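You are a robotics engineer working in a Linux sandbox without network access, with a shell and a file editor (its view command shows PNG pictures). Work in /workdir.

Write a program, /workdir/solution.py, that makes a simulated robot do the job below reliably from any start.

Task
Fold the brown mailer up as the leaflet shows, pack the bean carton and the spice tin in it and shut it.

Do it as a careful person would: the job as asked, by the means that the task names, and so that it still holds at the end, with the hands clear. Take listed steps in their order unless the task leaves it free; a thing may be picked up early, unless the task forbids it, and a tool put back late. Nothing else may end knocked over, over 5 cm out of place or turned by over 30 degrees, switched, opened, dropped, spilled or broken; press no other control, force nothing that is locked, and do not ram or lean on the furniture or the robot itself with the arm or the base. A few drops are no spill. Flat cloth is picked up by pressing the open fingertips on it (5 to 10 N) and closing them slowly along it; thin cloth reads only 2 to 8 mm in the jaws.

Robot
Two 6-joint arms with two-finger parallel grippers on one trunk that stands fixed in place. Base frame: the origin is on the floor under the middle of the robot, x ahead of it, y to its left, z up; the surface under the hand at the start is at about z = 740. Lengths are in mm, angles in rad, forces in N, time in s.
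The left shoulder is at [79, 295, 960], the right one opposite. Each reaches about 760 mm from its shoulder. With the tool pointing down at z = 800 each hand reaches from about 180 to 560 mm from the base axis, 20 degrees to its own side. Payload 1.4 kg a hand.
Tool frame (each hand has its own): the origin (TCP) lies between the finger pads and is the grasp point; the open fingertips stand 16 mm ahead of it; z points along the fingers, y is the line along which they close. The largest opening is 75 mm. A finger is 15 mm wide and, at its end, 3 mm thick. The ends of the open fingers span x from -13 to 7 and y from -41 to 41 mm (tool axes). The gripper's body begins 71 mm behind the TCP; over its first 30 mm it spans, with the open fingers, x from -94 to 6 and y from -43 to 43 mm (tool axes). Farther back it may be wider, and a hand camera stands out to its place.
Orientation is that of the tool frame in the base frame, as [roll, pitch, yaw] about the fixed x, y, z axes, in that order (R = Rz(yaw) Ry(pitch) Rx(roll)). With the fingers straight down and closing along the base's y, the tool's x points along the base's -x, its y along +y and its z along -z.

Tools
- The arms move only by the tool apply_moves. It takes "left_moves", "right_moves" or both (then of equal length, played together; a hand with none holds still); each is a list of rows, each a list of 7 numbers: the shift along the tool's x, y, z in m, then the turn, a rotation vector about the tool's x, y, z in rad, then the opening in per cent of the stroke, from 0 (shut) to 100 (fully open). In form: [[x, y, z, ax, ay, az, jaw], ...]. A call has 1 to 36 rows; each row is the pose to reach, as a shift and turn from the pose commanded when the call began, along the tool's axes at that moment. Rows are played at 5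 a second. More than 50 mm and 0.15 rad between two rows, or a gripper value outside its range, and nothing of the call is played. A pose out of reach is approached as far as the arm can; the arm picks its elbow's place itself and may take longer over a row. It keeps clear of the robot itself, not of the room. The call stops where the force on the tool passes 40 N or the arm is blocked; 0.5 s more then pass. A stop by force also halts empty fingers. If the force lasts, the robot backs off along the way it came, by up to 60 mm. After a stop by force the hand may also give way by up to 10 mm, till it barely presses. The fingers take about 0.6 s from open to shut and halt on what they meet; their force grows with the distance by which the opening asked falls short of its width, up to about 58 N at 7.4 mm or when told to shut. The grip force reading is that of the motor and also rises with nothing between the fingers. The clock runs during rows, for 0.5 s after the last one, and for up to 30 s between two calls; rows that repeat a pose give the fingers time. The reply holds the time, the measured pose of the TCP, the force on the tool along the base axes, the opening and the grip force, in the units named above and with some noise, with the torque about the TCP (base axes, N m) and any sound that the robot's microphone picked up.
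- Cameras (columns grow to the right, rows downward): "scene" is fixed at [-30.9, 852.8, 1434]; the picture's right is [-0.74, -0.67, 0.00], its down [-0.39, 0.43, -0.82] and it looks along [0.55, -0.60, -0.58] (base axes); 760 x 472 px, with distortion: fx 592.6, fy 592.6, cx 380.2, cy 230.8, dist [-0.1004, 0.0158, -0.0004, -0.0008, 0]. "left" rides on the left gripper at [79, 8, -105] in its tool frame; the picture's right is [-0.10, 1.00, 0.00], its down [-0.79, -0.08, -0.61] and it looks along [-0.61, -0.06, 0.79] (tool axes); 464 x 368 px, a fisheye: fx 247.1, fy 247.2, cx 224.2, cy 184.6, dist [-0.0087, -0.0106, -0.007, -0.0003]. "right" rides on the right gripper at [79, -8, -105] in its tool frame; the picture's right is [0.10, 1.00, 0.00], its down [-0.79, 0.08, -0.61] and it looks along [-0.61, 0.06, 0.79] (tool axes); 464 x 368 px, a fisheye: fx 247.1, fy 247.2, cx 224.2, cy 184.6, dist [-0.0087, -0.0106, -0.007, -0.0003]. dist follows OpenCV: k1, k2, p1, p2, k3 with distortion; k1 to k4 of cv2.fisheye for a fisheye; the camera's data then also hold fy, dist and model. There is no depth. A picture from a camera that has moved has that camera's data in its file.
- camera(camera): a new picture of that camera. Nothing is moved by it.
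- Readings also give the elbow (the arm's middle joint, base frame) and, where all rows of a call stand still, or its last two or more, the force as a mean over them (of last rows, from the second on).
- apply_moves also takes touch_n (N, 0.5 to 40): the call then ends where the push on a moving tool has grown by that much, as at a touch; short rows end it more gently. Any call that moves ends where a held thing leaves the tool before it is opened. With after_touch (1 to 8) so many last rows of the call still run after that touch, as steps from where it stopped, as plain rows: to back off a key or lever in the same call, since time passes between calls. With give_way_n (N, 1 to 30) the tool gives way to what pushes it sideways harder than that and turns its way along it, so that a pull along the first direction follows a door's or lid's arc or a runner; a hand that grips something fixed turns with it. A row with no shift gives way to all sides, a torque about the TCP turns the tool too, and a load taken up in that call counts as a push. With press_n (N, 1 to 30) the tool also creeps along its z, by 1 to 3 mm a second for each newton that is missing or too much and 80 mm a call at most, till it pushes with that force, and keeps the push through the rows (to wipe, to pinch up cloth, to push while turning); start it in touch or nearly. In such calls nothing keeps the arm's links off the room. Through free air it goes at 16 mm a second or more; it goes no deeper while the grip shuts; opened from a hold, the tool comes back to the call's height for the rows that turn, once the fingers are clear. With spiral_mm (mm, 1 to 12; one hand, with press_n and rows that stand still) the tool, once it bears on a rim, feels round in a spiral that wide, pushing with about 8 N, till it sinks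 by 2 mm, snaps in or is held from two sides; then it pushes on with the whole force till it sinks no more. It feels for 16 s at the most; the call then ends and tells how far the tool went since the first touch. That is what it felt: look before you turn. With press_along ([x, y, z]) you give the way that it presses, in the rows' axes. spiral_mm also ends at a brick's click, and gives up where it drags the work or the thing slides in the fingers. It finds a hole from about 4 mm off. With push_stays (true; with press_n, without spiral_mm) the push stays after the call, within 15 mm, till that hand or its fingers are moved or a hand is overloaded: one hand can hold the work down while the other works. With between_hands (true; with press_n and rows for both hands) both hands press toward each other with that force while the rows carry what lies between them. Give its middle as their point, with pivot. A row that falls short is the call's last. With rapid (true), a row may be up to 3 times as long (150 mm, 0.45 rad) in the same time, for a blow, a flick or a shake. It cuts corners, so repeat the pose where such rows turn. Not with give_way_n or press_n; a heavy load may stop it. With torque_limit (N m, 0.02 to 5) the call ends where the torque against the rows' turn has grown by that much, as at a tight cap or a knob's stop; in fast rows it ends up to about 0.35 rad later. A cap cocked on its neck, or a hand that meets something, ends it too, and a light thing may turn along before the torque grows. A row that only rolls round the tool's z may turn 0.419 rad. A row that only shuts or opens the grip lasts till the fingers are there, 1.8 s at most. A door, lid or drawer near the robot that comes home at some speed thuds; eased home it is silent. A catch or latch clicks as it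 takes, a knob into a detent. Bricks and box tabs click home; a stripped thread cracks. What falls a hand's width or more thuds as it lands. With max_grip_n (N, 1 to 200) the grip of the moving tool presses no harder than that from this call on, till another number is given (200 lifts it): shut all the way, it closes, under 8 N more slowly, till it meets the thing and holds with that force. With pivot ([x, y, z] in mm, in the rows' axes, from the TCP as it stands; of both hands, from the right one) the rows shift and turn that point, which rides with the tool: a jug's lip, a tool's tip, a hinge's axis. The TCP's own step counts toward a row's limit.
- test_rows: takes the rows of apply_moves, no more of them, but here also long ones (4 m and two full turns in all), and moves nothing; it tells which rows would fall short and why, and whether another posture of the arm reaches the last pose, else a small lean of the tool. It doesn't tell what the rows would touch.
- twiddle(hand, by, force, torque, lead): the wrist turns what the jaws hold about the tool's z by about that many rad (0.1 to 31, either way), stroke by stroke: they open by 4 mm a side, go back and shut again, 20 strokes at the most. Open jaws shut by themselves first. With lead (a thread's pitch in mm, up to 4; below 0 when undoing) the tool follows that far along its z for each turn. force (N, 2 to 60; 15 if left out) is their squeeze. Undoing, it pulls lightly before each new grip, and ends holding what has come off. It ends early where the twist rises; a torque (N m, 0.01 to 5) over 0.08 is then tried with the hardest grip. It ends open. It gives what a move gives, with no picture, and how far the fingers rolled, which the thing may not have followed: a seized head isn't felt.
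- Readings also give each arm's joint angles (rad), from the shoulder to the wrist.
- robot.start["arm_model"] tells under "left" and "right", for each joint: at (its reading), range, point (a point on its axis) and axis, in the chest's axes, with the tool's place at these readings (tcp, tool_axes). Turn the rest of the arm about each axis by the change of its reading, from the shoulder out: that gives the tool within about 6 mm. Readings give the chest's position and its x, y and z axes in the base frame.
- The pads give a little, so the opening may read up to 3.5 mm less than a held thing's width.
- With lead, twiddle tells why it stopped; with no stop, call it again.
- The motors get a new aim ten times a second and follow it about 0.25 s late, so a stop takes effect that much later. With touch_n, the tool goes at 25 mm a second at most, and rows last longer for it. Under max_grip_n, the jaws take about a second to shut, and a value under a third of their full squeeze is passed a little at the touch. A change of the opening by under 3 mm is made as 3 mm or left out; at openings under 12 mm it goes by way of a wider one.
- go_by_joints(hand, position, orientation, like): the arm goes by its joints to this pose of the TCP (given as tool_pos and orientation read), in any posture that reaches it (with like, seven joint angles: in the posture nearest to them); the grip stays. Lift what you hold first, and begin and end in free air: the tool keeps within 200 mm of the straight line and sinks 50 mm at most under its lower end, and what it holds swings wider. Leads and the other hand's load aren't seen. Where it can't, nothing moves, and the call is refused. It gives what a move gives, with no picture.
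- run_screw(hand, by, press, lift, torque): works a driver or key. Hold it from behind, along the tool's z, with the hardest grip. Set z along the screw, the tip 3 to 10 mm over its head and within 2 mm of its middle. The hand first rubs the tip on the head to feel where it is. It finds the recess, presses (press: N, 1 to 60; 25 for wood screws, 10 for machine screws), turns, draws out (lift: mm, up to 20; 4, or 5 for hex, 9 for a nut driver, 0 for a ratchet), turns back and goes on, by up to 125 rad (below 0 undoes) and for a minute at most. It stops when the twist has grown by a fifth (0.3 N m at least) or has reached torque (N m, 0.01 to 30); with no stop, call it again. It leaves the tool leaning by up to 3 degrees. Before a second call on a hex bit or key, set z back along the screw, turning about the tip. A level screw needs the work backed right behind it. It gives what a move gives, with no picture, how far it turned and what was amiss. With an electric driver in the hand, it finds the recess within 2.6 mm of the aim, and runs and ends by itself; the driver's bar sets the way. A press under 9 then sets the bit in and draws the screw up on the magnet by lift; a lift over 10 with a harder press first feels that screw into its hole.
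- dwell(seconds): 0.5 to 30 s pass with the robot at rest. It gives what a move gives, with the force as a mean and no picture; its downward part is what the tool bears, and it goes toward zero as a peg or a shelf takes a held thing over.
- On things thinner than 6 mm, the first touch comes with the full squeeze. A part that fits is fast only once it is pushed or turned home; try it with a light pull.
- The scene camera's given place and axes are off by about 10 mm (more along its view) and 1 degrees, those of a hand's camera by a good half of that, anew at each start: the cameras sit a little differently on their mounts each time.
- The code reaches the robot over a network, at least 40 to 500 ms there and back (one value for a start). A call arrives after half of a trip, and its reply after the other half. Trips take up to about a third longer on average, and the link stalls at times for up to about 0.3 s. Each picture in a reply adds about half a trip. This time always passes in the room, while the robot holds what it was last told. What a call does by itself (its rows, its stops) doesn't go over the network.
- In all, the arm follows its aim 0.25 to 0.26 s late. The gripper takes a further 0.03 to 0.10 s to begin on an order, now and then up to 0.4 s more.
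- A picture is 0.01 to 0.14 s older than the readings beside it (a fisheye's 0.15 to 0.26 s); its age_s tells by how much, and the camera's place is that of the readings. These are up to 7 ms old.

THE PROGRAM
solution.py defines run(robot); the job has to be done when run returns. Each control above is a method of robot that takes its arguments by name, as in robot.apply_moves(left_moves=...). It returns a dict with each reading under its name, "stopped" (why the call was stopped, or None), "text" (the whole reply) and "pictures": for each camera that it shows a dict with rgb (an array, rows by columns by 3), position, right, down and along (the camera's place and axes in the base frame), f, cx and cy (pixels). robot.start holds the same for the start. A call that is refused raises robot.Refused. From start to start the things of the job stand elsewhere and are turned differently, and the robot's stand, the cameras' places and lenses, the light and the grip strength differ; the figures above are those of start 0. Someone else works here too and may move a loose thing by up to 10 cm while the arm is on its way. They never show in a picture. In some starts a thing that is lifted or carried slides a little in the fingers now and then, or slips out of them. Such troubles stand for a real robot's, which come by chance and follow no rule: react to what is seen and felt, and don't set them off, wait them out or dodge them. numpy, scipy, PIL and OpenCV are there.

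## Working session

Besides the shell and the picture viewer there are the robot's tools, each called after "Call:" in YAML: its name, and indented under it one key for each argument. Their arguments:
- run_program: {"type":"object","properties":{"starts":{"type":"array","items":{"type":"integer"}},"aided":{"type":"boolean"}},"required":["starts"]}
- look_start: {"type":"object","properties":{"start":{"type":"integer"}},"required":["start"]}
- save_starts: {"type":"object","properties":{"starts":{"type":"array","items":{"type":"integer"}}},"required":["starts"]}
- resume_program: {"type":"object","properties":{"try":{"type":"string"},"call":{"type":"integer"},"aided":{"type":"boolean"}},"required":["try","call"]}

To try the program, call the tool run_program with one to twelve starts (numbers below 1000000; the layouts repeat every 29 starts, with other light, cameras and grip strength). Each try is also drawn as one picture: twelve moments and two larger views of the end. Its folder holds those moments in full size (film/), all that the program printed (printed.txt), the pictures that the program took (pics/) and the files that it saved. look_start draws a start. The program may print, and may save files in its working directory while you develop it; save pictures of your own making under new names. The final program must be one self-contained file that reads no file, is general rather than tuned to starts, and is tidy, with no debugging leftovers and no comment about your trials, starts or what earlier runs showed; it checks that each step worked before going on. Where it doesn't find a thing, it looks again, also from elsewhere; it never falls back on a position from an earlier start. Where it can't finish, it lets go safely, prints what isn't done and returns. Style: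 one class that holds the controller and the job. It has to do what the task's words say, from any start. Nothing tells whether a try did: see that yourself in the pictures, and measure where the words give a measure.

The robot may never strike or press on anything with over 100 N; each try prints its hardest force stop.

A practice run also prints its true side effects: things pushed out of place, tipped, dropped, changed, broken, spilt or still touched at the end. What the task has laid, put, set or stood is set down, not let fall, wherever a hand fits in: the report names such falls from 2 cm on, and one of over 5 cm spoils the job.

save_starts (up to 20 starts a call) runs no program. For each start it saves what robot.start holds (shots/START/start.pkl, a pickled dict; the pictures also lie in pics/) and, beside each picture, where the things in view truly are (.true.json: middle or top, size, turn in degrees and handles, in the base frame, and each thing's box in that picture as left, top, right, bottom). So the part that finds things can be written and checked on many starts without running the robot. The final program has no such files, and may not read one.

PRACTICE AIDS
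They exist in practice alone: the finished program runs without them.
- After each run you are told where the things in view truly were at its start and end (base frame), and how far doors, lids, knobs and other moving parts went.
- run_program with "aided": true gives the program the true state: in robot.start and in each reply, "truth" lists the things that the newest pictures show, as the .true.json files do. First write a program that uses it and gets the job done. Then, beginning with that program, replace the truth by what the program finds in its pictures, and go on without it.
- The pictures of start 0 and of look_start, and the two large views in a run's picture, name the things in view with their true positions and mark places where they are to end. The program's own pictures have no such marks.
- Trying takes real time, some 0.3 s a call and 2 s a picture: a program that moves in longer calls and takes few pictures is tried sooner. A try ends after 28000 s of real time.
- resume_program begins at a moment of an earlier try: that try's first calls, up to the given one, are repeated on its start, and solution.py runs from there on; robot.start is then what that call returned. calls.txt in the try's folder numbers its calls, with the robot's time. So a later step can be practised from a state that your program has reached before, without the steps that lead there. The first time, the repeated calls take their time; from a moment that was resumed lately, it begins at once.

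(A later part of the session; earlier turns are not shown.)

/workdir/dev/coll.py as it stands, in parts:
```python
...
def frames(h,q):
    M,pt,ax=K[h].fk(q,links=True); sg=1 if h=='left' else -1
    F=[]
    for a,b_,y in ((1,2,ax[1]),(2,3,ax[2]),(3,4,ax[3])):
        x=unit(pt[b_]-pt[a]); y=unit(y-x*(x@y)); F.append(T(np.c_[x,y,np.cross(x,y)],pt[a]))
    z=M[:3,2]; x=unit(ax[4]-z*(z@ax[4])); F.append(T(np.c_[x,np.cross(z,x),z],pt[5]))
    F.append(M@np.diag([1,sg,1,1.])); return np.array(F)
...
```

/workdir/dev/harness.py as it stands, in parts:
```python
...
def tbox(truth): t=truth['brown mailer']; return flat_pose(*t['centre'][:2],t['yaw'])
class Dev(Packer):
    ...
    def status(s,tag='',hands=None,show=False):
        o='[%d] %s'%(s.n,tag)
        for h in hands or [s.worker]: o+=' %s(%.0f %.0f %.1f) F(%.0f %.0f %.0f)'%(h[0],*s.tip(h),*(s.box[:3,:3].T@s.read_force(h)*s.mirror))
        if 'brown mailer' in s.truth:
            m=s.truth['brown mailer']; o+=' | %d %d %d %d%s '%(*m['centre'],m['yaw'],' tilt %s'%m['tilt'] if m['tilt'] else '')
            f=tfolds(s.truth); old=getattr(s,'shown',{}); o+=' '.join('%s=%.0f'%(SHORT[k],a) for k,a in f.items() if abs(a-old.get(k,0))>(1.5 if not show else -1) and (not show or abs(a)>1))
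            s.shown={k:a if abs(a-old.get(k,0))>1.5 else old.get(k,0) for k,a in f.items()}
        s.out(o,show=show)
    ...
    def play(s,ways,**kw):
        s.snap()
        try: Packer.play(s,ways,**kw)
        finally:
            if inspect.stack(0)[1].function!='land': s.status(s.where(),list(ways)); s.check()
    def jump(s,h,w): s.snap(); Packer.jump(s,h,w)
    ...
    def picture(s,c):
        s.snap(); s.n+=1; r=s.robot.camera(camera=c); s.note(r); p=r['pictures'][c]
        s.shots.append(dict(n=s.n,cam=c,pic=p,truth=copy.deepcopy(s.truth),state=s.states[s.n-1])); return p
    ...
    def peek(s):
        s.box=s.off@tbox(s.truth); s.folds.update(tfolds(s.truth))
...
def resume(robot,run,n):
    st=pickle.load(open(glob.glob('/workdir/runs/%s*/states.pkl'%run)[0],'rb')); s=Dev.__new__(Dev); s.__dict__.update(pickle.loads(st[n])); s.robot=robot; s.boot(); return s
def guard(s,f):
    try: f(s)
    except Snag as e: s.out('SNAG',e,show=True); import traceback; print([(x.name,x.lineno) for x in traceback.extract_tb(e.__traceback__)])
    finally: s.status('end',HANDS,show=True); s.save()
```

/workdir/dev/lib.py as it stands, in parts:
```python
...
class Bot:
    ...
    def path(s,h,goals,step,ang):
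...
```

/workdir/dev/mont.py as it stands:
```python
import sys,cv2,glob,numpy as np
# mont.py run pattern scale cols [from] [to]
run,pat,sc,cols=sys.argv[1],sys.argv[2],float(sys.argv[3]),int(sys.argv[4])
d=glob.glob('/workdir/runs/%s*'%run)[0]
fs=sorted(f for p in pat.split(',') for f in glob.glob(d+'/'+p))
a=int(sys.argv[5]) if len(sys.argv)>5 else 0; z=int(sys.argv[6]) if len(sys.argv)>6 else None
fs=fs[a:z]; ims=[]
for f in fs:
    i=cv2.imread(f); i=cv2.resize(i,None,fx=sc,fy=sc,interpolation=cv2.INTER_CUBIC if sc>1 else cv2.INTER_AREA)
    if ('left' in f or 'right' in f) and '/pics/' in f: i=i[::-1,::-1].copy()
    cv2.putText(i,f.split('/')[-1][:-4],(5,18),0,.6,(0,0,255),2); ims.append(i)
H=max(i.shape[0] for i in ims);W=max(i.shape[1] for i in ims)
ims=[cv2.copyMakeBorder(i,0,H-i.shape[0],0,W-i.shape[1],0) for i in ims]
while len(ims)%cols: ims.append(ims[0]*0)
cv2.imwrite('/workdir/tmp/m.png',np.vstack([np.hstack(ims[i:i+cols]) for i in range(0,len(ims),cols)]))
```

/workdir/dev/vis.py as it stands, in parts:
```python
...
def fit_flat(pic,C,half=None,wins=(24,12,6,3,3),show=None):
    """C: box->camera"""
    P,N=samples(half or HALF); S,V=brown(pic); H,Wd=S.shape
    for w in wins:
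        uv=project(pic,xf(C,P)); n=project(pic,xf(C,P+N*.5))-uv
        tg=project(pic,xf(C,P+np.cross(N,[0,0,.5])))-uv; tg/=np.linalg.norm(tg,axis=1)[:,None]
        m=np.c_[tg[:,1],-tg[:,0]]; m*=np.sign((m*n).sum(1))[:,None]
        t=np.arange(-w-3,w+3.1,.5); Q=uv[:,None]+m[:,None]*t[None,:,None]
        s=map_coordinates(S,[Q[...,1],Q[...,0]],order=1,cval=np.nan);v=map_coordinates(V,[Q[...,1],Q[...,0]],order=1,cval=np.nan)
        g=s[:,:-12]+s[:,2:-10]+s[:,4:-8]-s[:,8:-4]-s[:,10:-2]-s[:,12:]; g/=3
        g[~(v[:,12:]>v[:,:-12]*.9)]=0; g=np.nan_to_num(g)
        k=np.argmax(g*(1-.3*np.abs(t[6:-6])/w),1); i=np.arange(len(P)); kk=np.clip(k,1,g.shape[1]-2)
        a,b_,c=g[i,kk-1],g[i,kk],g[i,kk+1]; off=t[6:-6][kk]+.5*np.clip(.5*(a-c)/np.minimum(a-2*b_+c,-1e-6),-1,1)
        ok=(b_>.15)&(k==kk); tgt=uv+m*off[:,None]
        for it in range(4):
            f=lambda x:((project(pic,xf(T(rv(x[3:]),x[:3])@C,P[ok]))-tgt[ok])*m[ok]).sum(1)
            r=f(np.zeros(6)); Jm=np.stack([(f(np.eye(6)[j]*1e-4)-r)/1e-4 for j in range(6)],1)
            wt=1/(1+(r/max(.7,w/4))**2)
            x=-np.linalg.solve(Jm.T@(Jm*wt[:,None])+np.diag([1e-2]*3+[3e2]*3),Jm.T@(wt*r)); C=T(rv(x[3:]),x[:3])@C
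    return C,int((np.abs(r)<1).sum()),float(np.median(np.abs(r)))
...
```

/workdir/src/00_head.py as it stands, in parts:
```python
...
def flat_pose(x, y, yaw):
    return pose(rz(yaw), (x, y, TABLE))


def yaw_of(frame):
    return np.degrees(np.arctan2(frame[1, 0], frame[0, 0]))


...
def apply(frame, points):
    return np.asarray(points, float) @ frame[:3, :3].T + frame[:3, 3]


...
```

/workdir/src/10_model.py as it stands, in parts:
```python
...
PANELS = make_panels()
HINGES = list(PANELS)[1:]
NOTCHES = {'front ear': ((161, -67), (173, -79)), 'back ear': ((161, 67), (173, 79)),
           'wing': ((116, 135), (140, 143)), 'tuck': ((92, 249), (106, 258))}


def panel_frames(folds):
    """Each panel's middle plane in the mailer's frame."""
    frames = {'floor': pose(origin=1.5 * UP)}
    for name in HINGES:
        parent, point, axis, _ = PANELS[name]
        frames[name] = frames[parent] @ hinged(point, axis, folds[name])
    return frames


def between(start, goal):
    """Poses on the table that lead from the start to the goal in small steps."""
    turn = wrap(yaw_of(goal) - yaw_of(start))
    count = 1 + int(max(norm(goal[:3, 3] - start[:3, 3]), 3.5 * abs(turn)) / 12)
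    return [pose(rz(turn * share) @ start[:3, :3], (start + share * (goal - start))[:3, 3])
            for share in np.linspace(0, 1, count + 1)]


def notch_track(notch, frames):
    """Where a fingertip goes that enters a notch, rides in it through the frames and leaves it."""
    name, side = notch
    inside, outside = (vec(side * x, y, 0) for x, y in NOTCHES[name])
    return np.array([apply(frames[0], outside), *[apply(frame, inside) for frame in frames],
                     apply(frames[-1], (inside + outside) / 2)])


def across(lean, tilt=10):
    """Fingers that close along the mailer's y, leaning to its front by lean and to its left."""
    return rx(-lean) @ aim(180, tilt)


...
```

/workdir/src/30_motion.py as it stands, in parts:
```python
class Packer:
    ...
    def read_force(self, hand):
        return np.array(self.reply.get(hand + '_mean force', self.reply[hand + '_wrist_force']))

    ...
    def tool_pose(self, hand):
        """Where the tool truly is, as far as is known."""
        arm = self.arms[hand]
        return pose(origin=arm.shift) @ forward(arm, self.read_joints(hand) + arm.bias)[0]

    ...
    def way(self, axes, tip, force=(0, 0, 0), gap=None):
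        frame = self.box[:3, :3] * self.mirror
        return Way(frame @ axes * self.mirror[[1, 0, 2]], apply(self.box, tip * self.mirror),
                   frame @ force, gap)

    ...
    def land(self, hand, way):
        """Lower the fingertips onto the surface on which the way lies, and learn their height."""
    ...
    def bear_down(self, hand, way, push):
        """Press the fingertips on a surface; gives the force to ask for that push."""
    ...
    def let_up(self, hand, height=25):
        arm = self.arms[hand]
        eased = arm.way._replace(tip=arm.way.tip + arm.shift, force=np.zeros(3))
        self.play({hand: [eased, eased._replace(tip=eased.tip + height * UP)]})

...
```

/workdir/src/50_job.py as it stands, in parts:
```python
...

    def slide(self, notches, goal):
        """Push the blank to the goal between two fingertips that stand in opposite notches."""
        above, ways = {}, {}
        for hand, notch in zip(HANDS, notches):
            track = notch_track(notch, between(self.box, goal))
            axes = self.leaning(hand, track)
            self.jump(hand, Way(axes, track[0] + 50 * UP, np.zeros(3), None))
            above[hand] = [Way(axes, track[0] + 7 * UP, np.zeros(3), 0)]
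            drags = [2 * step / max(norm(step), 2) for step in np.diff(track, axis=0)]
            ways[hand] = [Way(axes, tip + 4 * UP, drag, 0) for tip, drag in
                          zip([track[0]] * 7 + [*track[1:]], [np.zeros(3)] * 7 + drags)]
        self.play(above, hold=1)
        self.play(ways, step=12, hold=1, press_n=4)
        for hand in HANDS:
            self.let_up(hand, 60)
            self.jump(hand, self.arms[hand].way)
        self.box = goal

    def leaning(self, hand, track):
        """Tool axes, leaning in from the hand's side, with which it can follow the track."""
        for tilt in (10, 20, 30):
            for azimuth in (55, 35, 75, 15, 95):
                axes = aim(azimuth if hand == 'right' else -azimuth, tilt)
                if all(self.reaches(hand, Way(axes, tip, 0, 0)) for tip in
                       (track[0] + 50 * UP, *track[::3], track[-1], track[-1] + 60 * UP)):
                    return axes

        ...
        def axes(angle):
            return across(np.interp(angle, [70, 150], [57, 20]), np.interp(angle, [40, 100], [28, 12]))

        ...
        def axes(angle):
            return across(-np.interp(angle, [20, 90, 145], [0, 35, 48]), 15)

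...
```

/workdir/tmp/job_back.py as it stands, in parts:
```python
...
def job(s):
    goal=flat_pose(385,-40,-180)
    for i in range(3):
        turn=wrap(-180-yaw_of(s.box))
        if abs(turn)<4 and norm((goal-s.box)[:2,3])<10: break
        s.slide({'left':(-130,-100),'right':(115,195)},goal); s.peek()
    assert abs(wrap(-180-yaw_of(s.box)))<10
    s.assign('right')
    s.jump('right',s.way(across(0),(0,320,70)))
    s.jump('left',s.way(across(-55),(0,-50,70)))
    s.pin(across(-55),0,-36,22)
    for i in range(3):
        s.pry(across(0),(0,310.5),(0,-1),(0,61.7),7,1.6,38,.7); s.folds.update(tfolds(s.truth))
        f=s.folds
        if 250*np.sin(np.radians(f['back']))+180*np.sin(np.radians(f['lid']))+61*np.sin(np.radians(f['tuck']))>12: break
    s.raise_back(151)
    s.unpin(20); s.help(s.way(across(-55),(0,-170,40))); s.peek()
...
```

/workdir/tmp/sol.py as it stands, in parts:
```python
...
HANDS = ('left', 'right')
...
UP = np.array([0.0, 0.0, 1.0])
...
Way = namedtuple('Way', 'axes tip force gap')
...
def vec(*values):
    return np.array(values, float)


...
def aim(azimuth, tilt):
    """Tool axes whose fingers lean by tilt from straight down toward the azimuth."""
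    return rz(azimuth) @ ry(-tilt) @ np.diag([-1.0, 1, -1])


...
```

Call:
resume_program:
  try: "075_start12"
  call: 39
  aided: true

```text
start 12: the program crashed; ended at 117 s after 26 calls; force stops 0; side effects: none; picture: runs/080_start12/film.png
truly, at the start (base frame, mm): brown mailer middle [376.0, -12.0, 741.0], turned -94.0 degrees; bean carton middle [499.0, 350.0, 751.0], turned -21.0 degrees; brown mailer inside top [380.0, -13.0, 743.0], turned -94.0 degrees; spice tin middle [559.0, -252.0, 749.0], turned -167.0 degrees; brown mailer right inner wall middle [361.0, -223.0, 741.0], turned to 0.0 degrees (shut 90.0, open 0.0); brown mailer right wall top middle [364.0, -187.0, 741.0], turned to 0.0 degrees (shut 90.0, open 0.0); brown mailer right outer wall middle [367.0, -149.0, 741.0], turned to 0.0 degrees (shut 90.0, open 0.0); brown mailer right front ear middle [273.0, -133.0, 741.0], turned to -0.0 degrees (shut 90.0, open 0.0); brown mailer left inner wall middle [391.0, 199.0, 741.0], turned to 0.0 degrees (shut 90.0, open 0.0); brown mailer right back ear middle [461.0, -146.0, 741.0], turned to 0.0 degrees (shut 90.0, open 0.0); brown mailer left wall top middle [388.0, 162.0, 741.0], turned to 0.0 degrees (shut 90.0, open 0.0); brown mailer left front ear middle [291.0, 122.0, 741.0], turned to -0.0 degrees (shut 90.0, open 0.0)
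truly, at the end (base frame, mm): brown mailer middle [381.0, -4.0, 742.0], turned -164.0 degrees; bean carton middle [499.0, 350.0, 751.0], turned -21.0 degrees; brown mailer inside top [383.0, -8.0, 743.0], turned -164.0 degrees; spice tin middle [498.0, -482.0, 749.0], turned -167.0 degrees; brown mailer left wall top middle [549.0, 45.0, 742.0], turned to -0.1 degrees (shut 90.0, open 0.0); brown mailer left outer wall middle [514.0, 34.0, 742.0], turned to 0.0 degrees (shut 90.0, open 0.0); brown mailer left inner wall middle [585.0, 55.0, 742.0], turned to 0.1 degrees (shut 90.0, open 0.0); brown mailer right back ear middle [285.0, -130.0, 742.0], turned to 0.0 degrees (shut 90.0, open 0.0); brown mailer right lid wing middle [321.0, -219.0, 742.0], turned to 0.0 degrees (shut 90.0, open 0.0); brown mailer left back ear middle [530.0, -59.0, 742.0], turned to 0.0 degrees (shut 90.0, open 0.0); brown mailer left front ear middle [478.0, 122.0, 742.0], turned to 0.0 degrees (shut 90.0, open 0.0); brown mailer right wall top middle [213.0, -52.0, 741.0], turned to -0.0 degrees (shut 90.0, open 0.0); brown mailer right outer wall middle [249.0, -42.0, 742.0], turned to 0.0 degrees (shut 90.0, open 0.0); brown mailer right inner wall middle [178.0, -62.0, 742.0], turned to 0.0 degrees (shut 90.0, open 0.0); brown mailer back wall middle [408.0, -96.0, 742.0], turned to -0.0 degrees (shut 90.0, open 0.0); brown mailer lid middle [434.0, -186.0, 742.0], turned to 0.0 degrees (shut 90.0, open 0.0)
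truly, parts that move: brown mailer right inner wall turns from 90 (shut) to 0 (open) degrees: 0 at the start, 0 to 0 on the way, 0 at the end; brown mailer right wall top turns from 90 (shut) to 0 (open) degrees: 0 at the start, 0 to 0 on the way, -0 at the end; brown mailer right outer wall turns from 90 (shut) to 0 (open) degrees: 0 at the start, 0 to 0 on the way, 0 at the end; brown mailer right front ear turns from 90 (shut) to 0 (open) degrees: -0 at the start, -0 to -0 on the way, 0 at the end; brown mailer left inner wall turns from 90 (shut) to 0 (open) degrees: 0 at the start, 0 to 0.1 on the way, 0.1 at the end; brown mailer right back ear turns from 90 (shut) to 0 (open) degrees: 0 at the start, 0 to 0 on the way, 0 at the end; brown mailer left wall top turns from 90 (shut) to 0 (open) degrees: 0 at the start, -0.1 to 0.1 on the way, -0.1 at the end; brown mailer left front ear turns from 90 (shut) to 0 (open) degrees: -0 at the start, -0 to -0 on the way, 0 at the end
[42] slide:450 l(-172 -83 6.2) F(-1 0 1) r(143 142 7.4) F(-0 -1 1) | 376 -12 741 -94 
[44] slide:451 l(-56 185 -3.1) F(-1 -4 4) r(169 -74 -4.8) F(1 5 20) | 371 22 742 -128 
[45] slide:453 l(-52 178 51.5) F(-2 -4 1) | 371 22 742 -128 
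[47] slide:453 r(175 -93 50.3) F(0 -0 -0) | 370 24 742 -128 
[51] slide:450 l(-171 -82 5.7) F(0 -1 0) r(144 140 4.7) F(0 -0 2) | 370 24 742 -128 
[53] slide:451 l(-122 149 -4.1) F(5 -4 4) r(211 51 -3.1) F(-4 4 11) | 368 5 742 -154 
[54] slide:453 l(-118 148 52.2) F(1 -3 1) | 367 6 742 -154 
[56] slide:453 r(223 45 54.5) F(-0 1 -1) | 366 5 742 -154 
[60] slide:450 l(-171 -80 5.3) F(1 -0 2) r(143 143 6.0) F(1 -0 1) | 366 5 742 -154 
[61] slide:451 l(-188 64 -1.7) F(5 -3 4) r(147 124 -3.1) F(-5 2 6) | 381 -4 742 -164 
[62] slide:453 l(-182 63 54.2) F(2 -3 -0) | 381 -4 742 -164 
[64] slide:453 r(170 123 52.2) F(1 0 -1) | 381 -4 742 -164 
[65] end l(-171 7 57.7) F(-4 4 -1) r(163 140 63.7) F(-0 0 -2) | 381 -4 742 -164 
Traceback (most recent call last):
  File "solution.py", line 30, in run
    def run(robot): guard(resume(robot,'075',39),job)
                    ~~~~~^^^^^^^^^^^^^^^^^^^^^^^^^^^^
  File "/workdir/dev/harness.py", line 86, in guard
    try: f(s)
         ~^^^
  File "solution.py", line 9, in job
    assert abs(wrap(-180-yaw_of(s.box)))<10
           ^^^^^^^^^^^^^^^^^^^^^^^^^^^^^^^^
AssertionError
```

View /workdir/runs/080_start12/film.png

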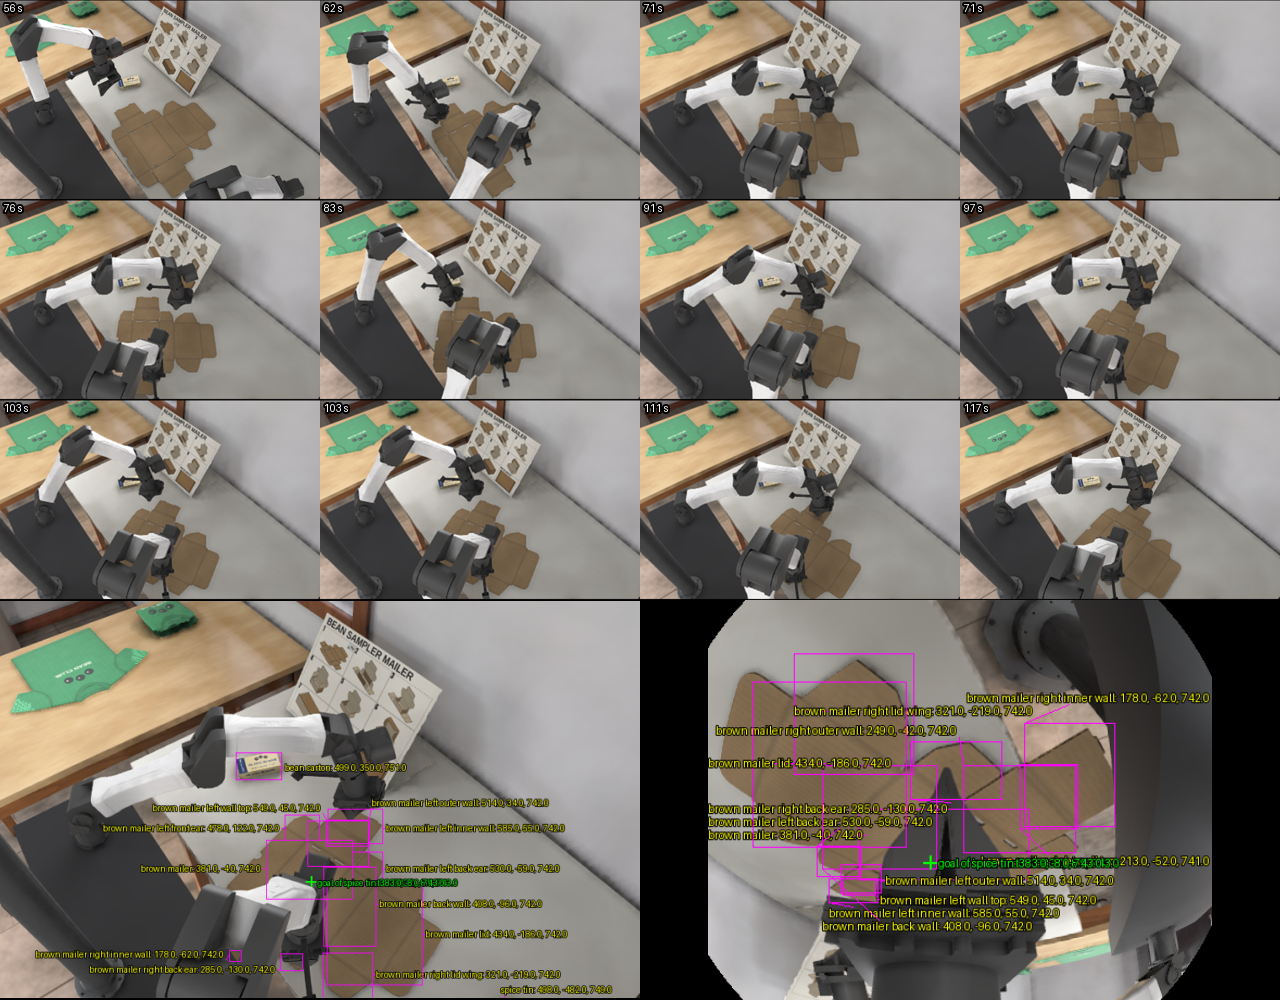

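```bash
cd /workdir && cp solution.py tmp/job_front.py && cat > solution.py <<'E'
import sys; sys.path.insert(0,'/workdir/dev')
from harness import *
def job(s):
    s.verbose=False
    goal=flat_pose(385,-40,-180); notches=(('front ear',-1),('wing',1)); above={}; ways={}
    for hand, notch in zip(HANDS, notches):
        track = notch_track(notch, between(s.box, goal)); axes = s.leaning(hand, track); print(hand,axes[:,2]*100)
        s.jump(hand, Way(axes, track[0] + 50 * UP, np.zeros(3), None))
        above[hand] = [Way(axes, track[0] + 7 * UP, np.zeros(3), 0)]
        drags = [2 * step / max(norm(step), 2) for step in np.diff(track, axis=0)]
        ways[hand] = [Way(axes, tip + 4 * UP, drag, 0) for tip, drag in zip([track[0]] * 7 + [*track[1:]], [np.zeros(3)] * 7 + drags)]
    s.play(above,hold=1); n=len(ways['left'])
    for a,b in [(0,7),(7,8)]+[(k,k+3) for k in range(8,n,3)]:
        s.play({h:ways[h][a:b] for h in HANDS},step=6,press_n=4); want=s.box; s.peek(); s.status('%d'%b,HANDS,show=True)
        if b in(8,14): s.picture('left'); s.picture('right')
def run(robot): guard(resume(robot,'075',39),job)
E
```

```text
(no output)
```

Call:
resume_program:
  try: "075_start12"
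  call: 39
  aided: true

```text
start 12: the program ran to its end; ended at 89 s after 18 calls; force stops 0; side effects: sampler right back ear is still touched; picture: runs/081_start12/film.png
truly, at the start (base frame, mm): brown mailer middle [376.0, -12.0, 741.0], turned -94.0 degrees; bean carton middle [499.0, 350.0, 751.0], turned -21.0 degrees; brown mailer inside top [380.0, -13.0, 743.0], turned -94.0 degrees; spice tin middle [559.0, -252.0, 749.0], turned -167.0 degrees; brown mailer right inner wall middle [361.0, -223.0, 741.0], turned to 0.0 degrees (shut 90.0, open 0.0); brown mailer right wall top middle [364.0, -187.0, 741.0], turned to 0.0 degrees (shut 90.0, open 0.0); brown mailer right outer wall middle [367.0, -149.0, 741.0], turned to 0.0 degrees (shut 90.0, open 0.0); brown mailer right front ear middle [273.0, -133.0, 741.0], turned to -0.0 degrees (shut 90.0, open 0.0); brown mailer left inner wall middle [391.0, 199.0, 741.0], turned to 0.0 degrees (shut 90.0, open 0.0); brown mailer right back ear middle [461.0, -146.0, 741.0], turned to 0.0 degrees (shut 90.0, open 0.0); brown mailer left wall top middle [388.0, 162.0, 741.0], turned to 0.0 degrees (shut 90.0, open 0.0); brown mailer left front ear middle [291.0, 122.0, 741.0], turned to -0.0 degrees (shut 90.0, open 0.0)
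truly, at the end (base frame, mm): brown mailer middle [348.0, 2.0, 742.0], turned -149.0 degrees; bean carton middle [499.0, 350.0, 751.0], turned -21.0 degrees; brown mailer inside top [350.0, -2.0, 743.0], turned -149.0 degrees; spice tin middle [498.0, -482.0, 749.0], turned -167.0 degrees; brown mailer right back ear middle [287.0, -144.0, 741.0], turned to -0.0 degrees (shut 90.0, open 0.0); brown mailer left back ear middle [506.0, -14.0, 742.0], turned to 0.0 degrees (shut 90.0, open 0.0); brown mailer left inner wall middle [530.0, 110.0, 742.0], turned to -0.0 degrees (shut 90.0, open 0.0); brown mailer left wall top middle [498.0, 91.0, 742.0], turned to 0.0 degrees (shut 90.0, open 0.0); brown mailer right lid wing middle [345.0, -222.0, 742.0], turned to 0.0 degrees (shut 90.0, open 0.0); brown mailer left outer wall middle [466.0, 72.0, 742.0], turned to -0.0 degrees (shut 90.0, open 0.0); brown mailer right outer wall middle [230.0, -69.0, 742.0], turned to -0.0 degrees (shut 90.0, open 0.0); brown mailer right wall top middle [198.0, -88.0, 742.0], turned to 0.0 degrees (shut 90.0, open 0.0); brown mailer right inner wall middle [166.0, -107.0, 742.0], turned to 0.0 degrees (shut 90.0, open 0.0); brown mailer left lid wing middle [546.0, -101.0, 742.0], turned to 0.0 degrees (shut 90.0, open 0.0); brown mailer back wall middle [397.0, -80.0, 742.0], turned to -0.0 degrees (shut 90.0, open 0.0); brown mailer lid middle [445.0, -161.0, 741.0], turned to 0.0 degrees (shut 90.0, open 0.0)
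truly, parts that move: brown mailer right inner wall turns from 90 (shut) to 0 (open) degrees: 0 at the start, 0 to 0 on the way, 0 at the end; brown mailer right wall top turns from 90 (shut) to 0 (open) degrees: 0 at the start, 0 to 0 on the way, 0 at the end; brown mailer right outer wall turns from 90 (shut) to 0 (open) degrees: 0 at the start, 0 to 0 on the way, -0 at the end; brown mailer right front ear turns from 90 (shut) to 0 (open) degrees: -0 at the start, -0 to -0 on the way, -0 at the end; brown mailer left inner wall turns from 90 (shut) to 0 (open) degrees: 0 at the start, 0 to 0 on the way, -0 at the end; brown mailer right back ear turns from 90 (shut) to 0 (open) degrees: 0 at the start, 0 to 0 on the way, -0 at the end; brown mailer left wall top turns from 90 (shut) to 0 (open) degrees: 0 at the start, 0 to 0.1 on the way, 0 at the end; brown mailer left front ear turns from 90 (shut) to 0 (open) degrees: -0 at the start, -0 to -0 on the way, 0 at the end
left [ 20. -28. -94.]
right [ 10.  14. -98.]
[43] 7 l(-171 -82 -2.2) F(-0 -1 1) r(142 142 -5.2) F(1 -3 3) | 376 -12 741 -94 
[44] 8 l(-158 -68 -2.5) F(-3 -3 5) r(113 129 -4.4) F(6 -3 5) | 382 -17 742 -94 
[47] 11 l(-160 -64 -1.1) F(0 -2 2) r(115 128 -4.5) F(-4 4 8) | 390 -16 742 -100 
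[48] 14 l(-162 -37 -0.8) F(-1 -2 1) r(122 127 -5.2) F(-5 5 6) | 386 -16 742 -104 
[51] 17 l(-163 -18 0.2) F(-0 -2 1) r(127 127 -4.6) F(-6 4 7) | 383 -15 741 -109 
[52] 20 l(-162 4 -0.6) F(0 -4 1) r(131 123 -6.1) F(-6 6 8) | 380 -14 742 -114 
[53] 23 l(-160 27 0.2) F(0 -4 1) r(137 121 -5.6) F(-6 7 6) | 376 -10 741 -120 
[54] 26 l(-161 43 -1.0) F(1 -4 1) r(145 119 -4.3) F(-4 4 11) | 370 -5 742 -129 
[55] 29 l(-165 52 -1.5) F(1 -4 1) r(147 119 -2.5) F(-4 3 11) | 368 -3 742 -138 
[56] 32 l(-174 71 -1.5) F(3 -5 0) r(150 117 -1.7) F(-3 3 8) | 363 -1 742 -145 
[57] 35 l(-193 76 -4.4) F(6 -6 6) r(151 118 -0.9) F(-4 2 8) | 348 2 742 -149 
[57] end l(-193 76 -4.4) F(6 -6 6) r(151 118 -0.9) F(-4 2 8) | 348 2 742 -149
```

```bash
cd /workdir && python dev/mont.py 081 'pics/*left.png,pics/*right.png' 0.9 4
```

```text
(no output)
```

View /workdir/tmp/m.png

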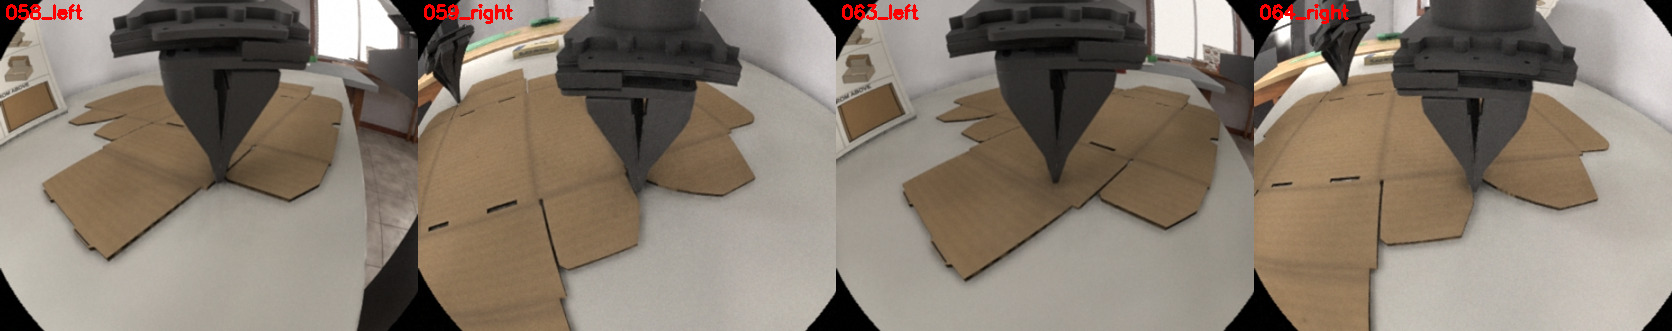

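```bash
cd /workdir && cat > solution.py <<'E'
import sys; sys.path.insert(0,'/workdir/dev')
from harness import *
def job(s):
    s.verbose=False; h='right'; sg=1; R=aim(40,12); Z3=np.zeros(3); s.jump(h,Way(R,apply(s.box,(0,0,40)),Z3,None))
    for N,step in ((8,2),(8,8),(8,30),(8,30),(16,2),(16,8),(16,30),(4,8)):
        s.peek(); p=apply(s.box,(0,0,3)); s.play({h:[Way(R,p+20*UP,Z3,0)]})
        n=s.bear_down(h,Way(R,p,Z3,0),N); a=s.arms[h]; p=a.way.tip+a.shift
        c0=tbox(s.truth)[:2,3]; t0=s.tool_pose(h)[:2,3]; f0=s.read_force(h); d=vec(-.64,.77,0)*sg; sg=-sg
        s.play({h:[Way(a.way.axes,p+d*k,-n*UP+d*N*.45,0) for k in (0,60)]},step=step)
        print(N,step,'blank',tbox(s.truth)[:2,3]-c0,s.truth['brown mailer']['yaw'],'finger',s.tool_pose(h)[:2,3]-t0,f0,s.read_force(h))
        s.let_up(h,20)
def run(robot): guard(resume(robot,'075',39),job)
E
```

```text
(no output)
```

Call:
resume_program:
  try: "075_start12"
  call: 39
  aided: true

```text
start 12: the program ran to its end; ended at 187 s after 82 calls; force stops 0; side effects: none; picture: runs/082_start12/film.png
truly, at the start (base frame, mm): brown mailer middle [376.0, -12.0, 741.0], turned -94.0 degrees; bean carton middle [499.0, 350.0, 751.0], turned -21.0 degrees; brown mailer inside top [380.0, -13.0, 743.0], turned -94.0 degrees; spice tin middle [559.0, -252.0, 749.0], turned -167.0 degrees; brown mailer right inner wall middle [361.0, -223.0, 741.0], turned to 0.0 degrees (shut 90.0, open 0.0); brown mailer right wall top middle [364.0, -187.0, 741.0], turned to 0.0 degrees (shut 90.0, open 0.0); brown mailer right outer wall middle [367.0, -149.0, 741.0], turned to 0.0 degrees (shut 90.0, open 0.0); brown mailer right front ear middle [273.0, -133.0, 741.0], turned to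 -0.0 degrees (shut 90.0, open 0.0); brown mailer left inner wall middle [391.0, 199.0, 741.0], turned to 0.0 degrees (shut 90.0, open 0.0); brown mailer right back ear middle [461.0, -146.0, 741.0], turned to 0.0 degrees (shut 90.0, open 0.0); brown mailer left wall top middle [388.0, 162.0, 741.0], turned to 0.0 degrees (shut 90.0, open 0.0); brown mailer left front ear middle [291.0, 122.0, 741.0], turned to -0.0 degrees (shut 90.0, open 0.0)
truly, at the end (base frame, mm): brown mailer middle [375.0, -2.0, 741.0], turned -92.0 degrees; bean carton middle [499.0, 350.0, 751.0], turned -21.0 degrees; brown mailer inside top [379.0, -2.0, 743.0], turned -92.0 degrees; spice tin middle [498.0, -482.0, 749.0], turned -167.0 degrees; brown mailer back wall middle [471.0, -5.0, 742.0], turned to 0.0 degrees (shut 90.0, open 0.0); brown mailer front wall middle [280.0, 0.0, 742.0], turned to 0.1 degrees (shut 90.0, open 0.0); brown mailer right outer wall middle [371.0, -140.0, 742.0], turned to 0.0 degrees (shut 90.0, open 0.0); brown mailer right back ear middle [466.0, -132.0, 742.0], turned to 0.0 degrees (shut 90.0, open 0.0); brown mailer right front ear middle [277.0, -127.0, 742.0], turned to 0.1 degrees (shut 90.0, open 0.0); brown mailer right wall top middle [370.0, -177.0, 742.0], turned to -0.0 degrees (shut 90.0, open 0.0); brown mailer left outer wall middle [379.0, 135.0, 742.0], turned to 0.0 degrees (shut 90.0, open 0.0); brown mailer left back ear middle [473.0, 123.0, 742.0], turned to 0.1 degrees (shut 90.0, open 0.0); brown mailer lid middle [564.0, -8.0, 741.0], turned to -0.0 degrees (shut 90.0, open 0.0); brown mailer left front ear middle [284.0, 128.0, 742.0], turned to 0.0 degrees (shut 90.0, open 0.0); brown mailer left inner wall middle [381.0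, 209.0, 742.0], turned to 0.0 degrees (shut 90.0, open 0.0); brown mailer right inner wall middle [369.0, -214.0, 742.0], turned to 0.0 degrees (shut 90.0, open 0.0)
truly, parts that move: brown mailer right inner wall turns from 90 (shut) to 0 (open) degrees: 0 at the start, 0 to 0 on the way, 0 at the end; brown mailer right wall top turns from 90 (shut) to 0 (open) degrees: 0 at the start, 0 to 0 on the way, -0 at the end; brown mailer right outer wall turns from 90 (shut) to 0 (open) degrees: 0 at the start, 0 to 0 on the way, 0 at the end; brown mailer right front ear turns from 90 (shut) to 0 (open) degrees: -0 at the start, -0 to 0.1 on the way, 0.1 at the end; brown mailer left inner wall turns from 90 (shut) to 0 (open) degrees: 0 at the start, 0 to 0 on the way, 0 at the end; brown mailer right back ear turns from 90 (shut) to 0 (open) degrees: 0 at the start, 0 to 0 on the way, 0 at the end; brown mailer left wall top turns from 90 (shut) to 0 (open) degrees: 0 at the start, 0 to 0 on the way, -0 at the end; brown mailer left front ear turns from 90 (shut) to 0 (open) degrees: -0 at the start, -0 to -0 on the way, 0 at the end
8 2 blank [-22.  26.] -95.0 finger [-37.  42.] [ 1.  2. 11.] [ 5. -2. 10.]
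8 8 blank [ 19. -24.] -93.0 finger [ 41. -46.] [-1. -1. 10.] [-0.  1.  2.]
8 30 blank [-22.  29.] -94.0 finger [-34.  43.] [ 2.  2. 12.] [ 2. -5. 11.]
8 30 blank [ 24. -28.] -93.0 finger [ 38. -42.] [-3. -3.  9.] [-0.  4.  8.]
16 2 blank [-26.  34.] -94.0 finger [-38.  49.] [-2. -2. 15.] [ 3. -6. 14.]
16 8 blank [ 29. -34.] -92.0 finger [ 43. -49.] [-2. -2. 14.] [-4.  2.  7.]
16 30 blank [-26.  35.] -93.0 finger [-34.  45.] [ 1.  1. 17.] [ 3. -7. 19.]
4 8 blank [ 20. -25.] -92.0 finger [ 37. -42.] [-2. -3.  9.] [0. 3. 3.]
[121] end l(-252 -66 140.0) F(-0 -1 -0) r(43 35 20.4) F(-1 -0 -1) | 375 -2 741 -92
```

```bash
cd /workdir && python - <<'E'
p='src/50_job.py'; s=open(p).read()
a=s.index("    def slide("); b=s.index("    def leaning(")
s=s[:a]+'''    def slide(self, grips, goal, push=15):
        """Drag the blank toward the goal under fingertips that press on its two grips."""
        ways = {}
        for hand, grip in zip(HANDS, grips):
            track = np.array([apply(frame, (*grip, 3)) for frame in between(self.box, goal)])
            axes = self.leaning(hand, track)
            self.jump(hand, Way(axes, track[0] + 50 * UP, np.zeros(3), None))
            down = -self.bear_down(hand, Way(axes, track[0], np.zeros(3), 0), push) * UP
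            drags = [.45 * push * step / max(norm(step), 2) for step in np.diff(track, axis=0)]
            ways[hand] = [Way(axes, tip, down + drag, 0) for tip, drag in
                          zip([*track, track[-1]], [drags[0], *drags, np.zeros(3)])]
        self.play(ways, hold=1)
        for hand in HANDS:
            self.let_up(hand, 60)

'''+s[b:]
open(p,'w').write(s)
p='src/10_model.py'; s=open(p).read()
a=s.index("def notch_track("); b=s.index("def across(")
s=s[:a]+s[b:]
a=s.index("NOTCHES ="); b=s.index("\n\ndef panel_frames")
s=s[:a]+s[b:]
s=s.replace("/ 12)","/ 20)")
open(p,'w').write(s)
s=open('tmp/job_front.py').read()
s=s.replace("s.slide((('front ear',-1),('wing',1)),goal)","k=min(1.5,80/abs(turn)); c=(s.box+k*(goal-s.box))[:2,3]; s.slide(((-130,-100),(60,200)),flat_pose(*c,yaw_of(s.box)+k*turn))")
s=s.replace("range(3):\n        turn","range(4):\n        turn")
open('solution.py','w').write(s)
E
```

```text
(no output)
```

Call:
resume_program:
  try: "075_start12"
  call: 39
  aided: true

```text
start 12: the program crashed; ended at 92 s after 22 calls; force stops 0; side effects: none; picture: runs/083_start12/film.png
truly, at the start (base frame, mm): brown mailer middle [376.0, -12.0, 741.0], turned -94.0 degrees; bean carton middle [499.0, 350.0, 751.0], turned -21.0 degrees; brown mailer inside top [380.0, -13.0, 743.0], turned -94.0 degrees; spice tin middle [559.0, -252.0, 749.0], turned -167.0 degrees; brown mailer right inner wall middle [361.0, -223.0, 741.0], turned to 0.0 degrees (shut 90.0, open 0.0); brown mailer right wall top middle [364.0, -187.0, 741.0], turned to 0.0 degrees (shut 90.0, open 0.0); brown mailer right outer wall middle [367.0, -149.0, 741.0], turned to 0.0 degrees (shut 90.0, open 0.0); brown mailer right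 front ear middle [273.0, -133.0, 741.0], turned to -0.0 degrees (shut 90.0, open 0.0); brown mailer left inner wall middle [391.0, 199.0, 741.0], turned to 0.0 degrees (shut 90.0, open 0.0); brown mailer right back ear middle [461.0, -146.0, 741.0], turned to 0.0 degrees (shut 90.0, open 0.0); brown mailer left wall top middle [388.0, 162.0, 741.0], turned to 0.0 degrees (shut 90.0, open 0.0); brown mailer left front ear middle [291.0, 122.0, 741.0], turned to -0.0 degrees (shut 90.0, open 0.0)
truly, at the end (base frame, mm): brown mailer middle [281.0, -53.0, 742.0], turned -134.0 degrees; bean carton middle [499.0, 350.0, 751.0], turned -21.0 degrees; brown mailer inside top [284.0, -56.0, 743.0], turned -134.0 degrees; spice tin middle [498.0, -482.0, 749.0], turned -167.0 degrees; brown mailer right lid wing middle [337.0, -270.0, 742.0], turned to 0.1 degrees (shut 90.0, open 0.0); brown mailer left inner wall middle [428.0, 99.0, 742.0], turned to 0.0 degrees (shut 90.0, open 0.0); brown mailer right back ear middle [261.0, -211.0, 742.0], turned to 0.0 degrees (shut 90.0, open 0.0); brown mailer lid middle [418.0, -185.0, 741.0], turned to 0.0 degrees (shut 90.0, open 0.0); brown mailer left wall top middle [402.0, 73.0, 742.0], turned to -0.0 degrees (shut 90.0, open 0.0); brown mailer left back ear middle [437.0, -27.0, 742.0], turned to 0.0 degrees (shut 90.0, open 0.0); brown mailer back wall middle [350.0, -120.0, 742.0], turned to -0.0 degrees (shut 90.0, open 0.0); brown mailer left outer wall middle [377.0, 46.0, 742.0], turned to -0.0 degrees (shut 90.0, open 0.0); brown mailer tuck flap middle [483.0, -247.0, 742.0], turned to 0.1 degrees (shut 90.0, open 0.0); brown mailer left lid wing middle [499.0, -101.0, 742.0], turned to 0.1 degrees (shut 90.0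, open 0.0); brown mailer right outer wall middle [186.0, -152.0, 742.0], turned to -0.0 degrees (shut 90.0, open 0.0); brown mailer right wall top middle [160.0, -179.0, 741.0], turned to -0.0 degrees (shut 90.0, open 0.0)
truly, parts that move: brown mailer right inner wall turns from 90 (shut) to 0 (open) degrees: 0 at the start, 0 to 0 on the way, 0 at the end; brown mailer right wall top turns from 90 (shut) to 0 (open) degrees: 0 at the start, 0 to 0 on the way, -0 at the end; brown mailer right outer wall turns from 90 (shut) to 0 (open) degrees: 0 at the start, 0 to 0 on the way, -0 at the end; brown mailer right front ear turns from 90 (shut) to 0 (open) degrees: -0 at the start, -0 to -0 on the way, -0 at the end; brown mailer left inner wall turns from 90 (shut) to 0 (open) degrees: 0 at the start, 0 to 0 on the way, 0 at the end; brown mailer right back ear turns from 90 (shut) to 0 (open) degrees: 0 at the start, 0 to 0 on the way, 0 at the end; brown mailer left wall top turns from 90 (shut) to 0 (open) degrees: 0 at the start, 0 to 0 on the way, -0 at the end; brown mailer left front ear turns from 90 (shut) to 0 (open) degrees: -0 at the start, -0 to -0 on the way, -0 at the end
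   land left 2.6 [-1.  2. 11.]
[47] slide:436 l(-129 -104 1.7) F(-1 0 18) | 376 -12 742 -94 
[48] slide:436 l(-130 -104 1.9) F(-0 -1 13) | 376 -12 742 -94 
   land right 4.1 [ 4.  1. 10.]
[57] slide:436 r(57 195 0.6) F(-1 3 15) | 376 -12 742 -94 
[58] slide:436 r(57 195 0.7) F(-1 3 14) | 376 -12 742 -94 
[59] slide:440 l(-88 137 -1.5) F(2 1 6) r(230 -8 3.2) F(-1 -1 4) | 281 -53 742 -134 
[60] slide:442 l(-97 126 59.3) F(0 1 -0) | 281 -53 742 -134 
[61] slide:442 r(231 -6 63.8) F(0 -0 -2) | 281 -53 742 -134 
[61] end l(-250 70 59.9) F(-0 0 -2) r(86 184 63.8) F(0 -0 -2) | 281 -53 742 -134 
Traceback (most recent call last):
  File "solution.py", line 30, in run
    def run(robot): guard(resume(robot,'075',39),job)
                    ~~~~~^^^^^^^^^^^^^^^^^^^^^^^^^^^^
  File "/workdir/dev/harness.py", line 86, in guard
    try: f(s)
         ~^^^
  File "solution.py", line 8, in job
    k=min(1.5,80/abs(turn)); c=(s.box+k*(goal-s.box))[:2,3]; s.slide(((-130,-100),(60,200)),flat_pose(*c,yaw_of(s.box)+k*turn)); s.peek()
                                                             ~~~~~~~^^^^^^^^^^^^^^^^^^^^^^^^^^^^^^^^^^^^^^^^^^^^^^^^^^^^^^^^^^^
  File "sol.py", line 435, in slide
    self.jump(hand, Way(axes, track[0] + 50 * UP, np.zeros(3), None))
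    ~~~~~~~~~^^^^^^^^^^^^^^^^^^^^^^^^^^^^^^^^^^^^^^^^^^^^^^^^^^^^^^^^
  File "/workdir/dev/harness.py", line 58, in jump
    def jump(s,h,w): s.snap(); Packer.jump(s,h,w)
                               ~~~~~~~~~~~^^^^^^^
  File "sol.py", line 359, in jump
    q = inverse(arm, way)
  File "sol.py", line 126, in inverse
    origin = way.tip - way.axes @ TIP
                       ~~~~~~~~~^~~~~
ValueError: matmul: Input operand 0 does not have enough dimensions (has 0, gufunc core with signature (n?,k),(k,m?)->(n?,m?) requires 1)
```

```bash
cd /workdir && python - <<'E'
p='src/50_job.py'; s=open(p).read()
a=s.index("    def slide("); b=s.index("    def leaning(")
s=s[:a]+'''    def slide(self, notches, goal, push=7):
        """Push the blank to the goal between two fingertips that stand in opposite notches."""
        ways = {}
        for hand, notch in zip(HANDS, notches):
            track = notch_track(notch, between(self.box, goal))
            axes = self.leaning(hand, track)
            self.jump(hand, Way(axes, track[0] + 50 * UP, np.zeros(3), None))
            self.play({hand: [Way(axes, track[0] + 20 * UP, np.zeros(3), 0)]})
            self.land(hand, Way(axes, track[0], np.zeros(3), 0))
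            ways[hand] = [Way(axes, tip, push * (.7 * step / max(norm(step), 2) - UP), 0)
                          for tip, step in zip(track[1:], np.diff(track, axis=0))]
        for first in [0, *range(1, len(track) - 1, 3)]:
            self.play({hand: ways[hand][first:first + (3 if first else 1)] for hand in HANDS})
            for hand in HANDS:
                self.arms[hand].shift[2] -= apply(self.tool_pose(hand), TIP)[2] - TABLE + .4
        for hand in HANDS:
            self.let_up(hand, 60)

'''+s[b:]
open(p,'w').write(s)
p='src/10_model.py'; s=open(p).read()
s=s.replace("def across(",'''def notch_track(notch, frames):
    """Where a fingertip goes that enters a notch and rides in it through the frames."""
    name, side = notch
    inside, outside = (vec(side * x, y, 0) for x, y in NOTCHES[name])
    return np.array([apply(frames[0], outside), *[apply(frame, inside) for frame in frames]])


def across(''')
s=s.replace("/ 20)","/ 14)")
s=s.replace("HINGES = list(PANELS)[1:]\n","""HINGES = list(PANELS)[1:]
NOTCHES = {'front ear': ((163, -68), (173, -79)), 'back ear': ((163, 68), (173, 79)),
           'wing': ((122, 137), (140, 143)), 'tuck': ((94, 250), (106, 258))}
""")
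open(p,'w').write(s)
s=open('tmp/job_front.py').read()
open('solution.py','w').write(s)
E
```

```text
(no output)
```

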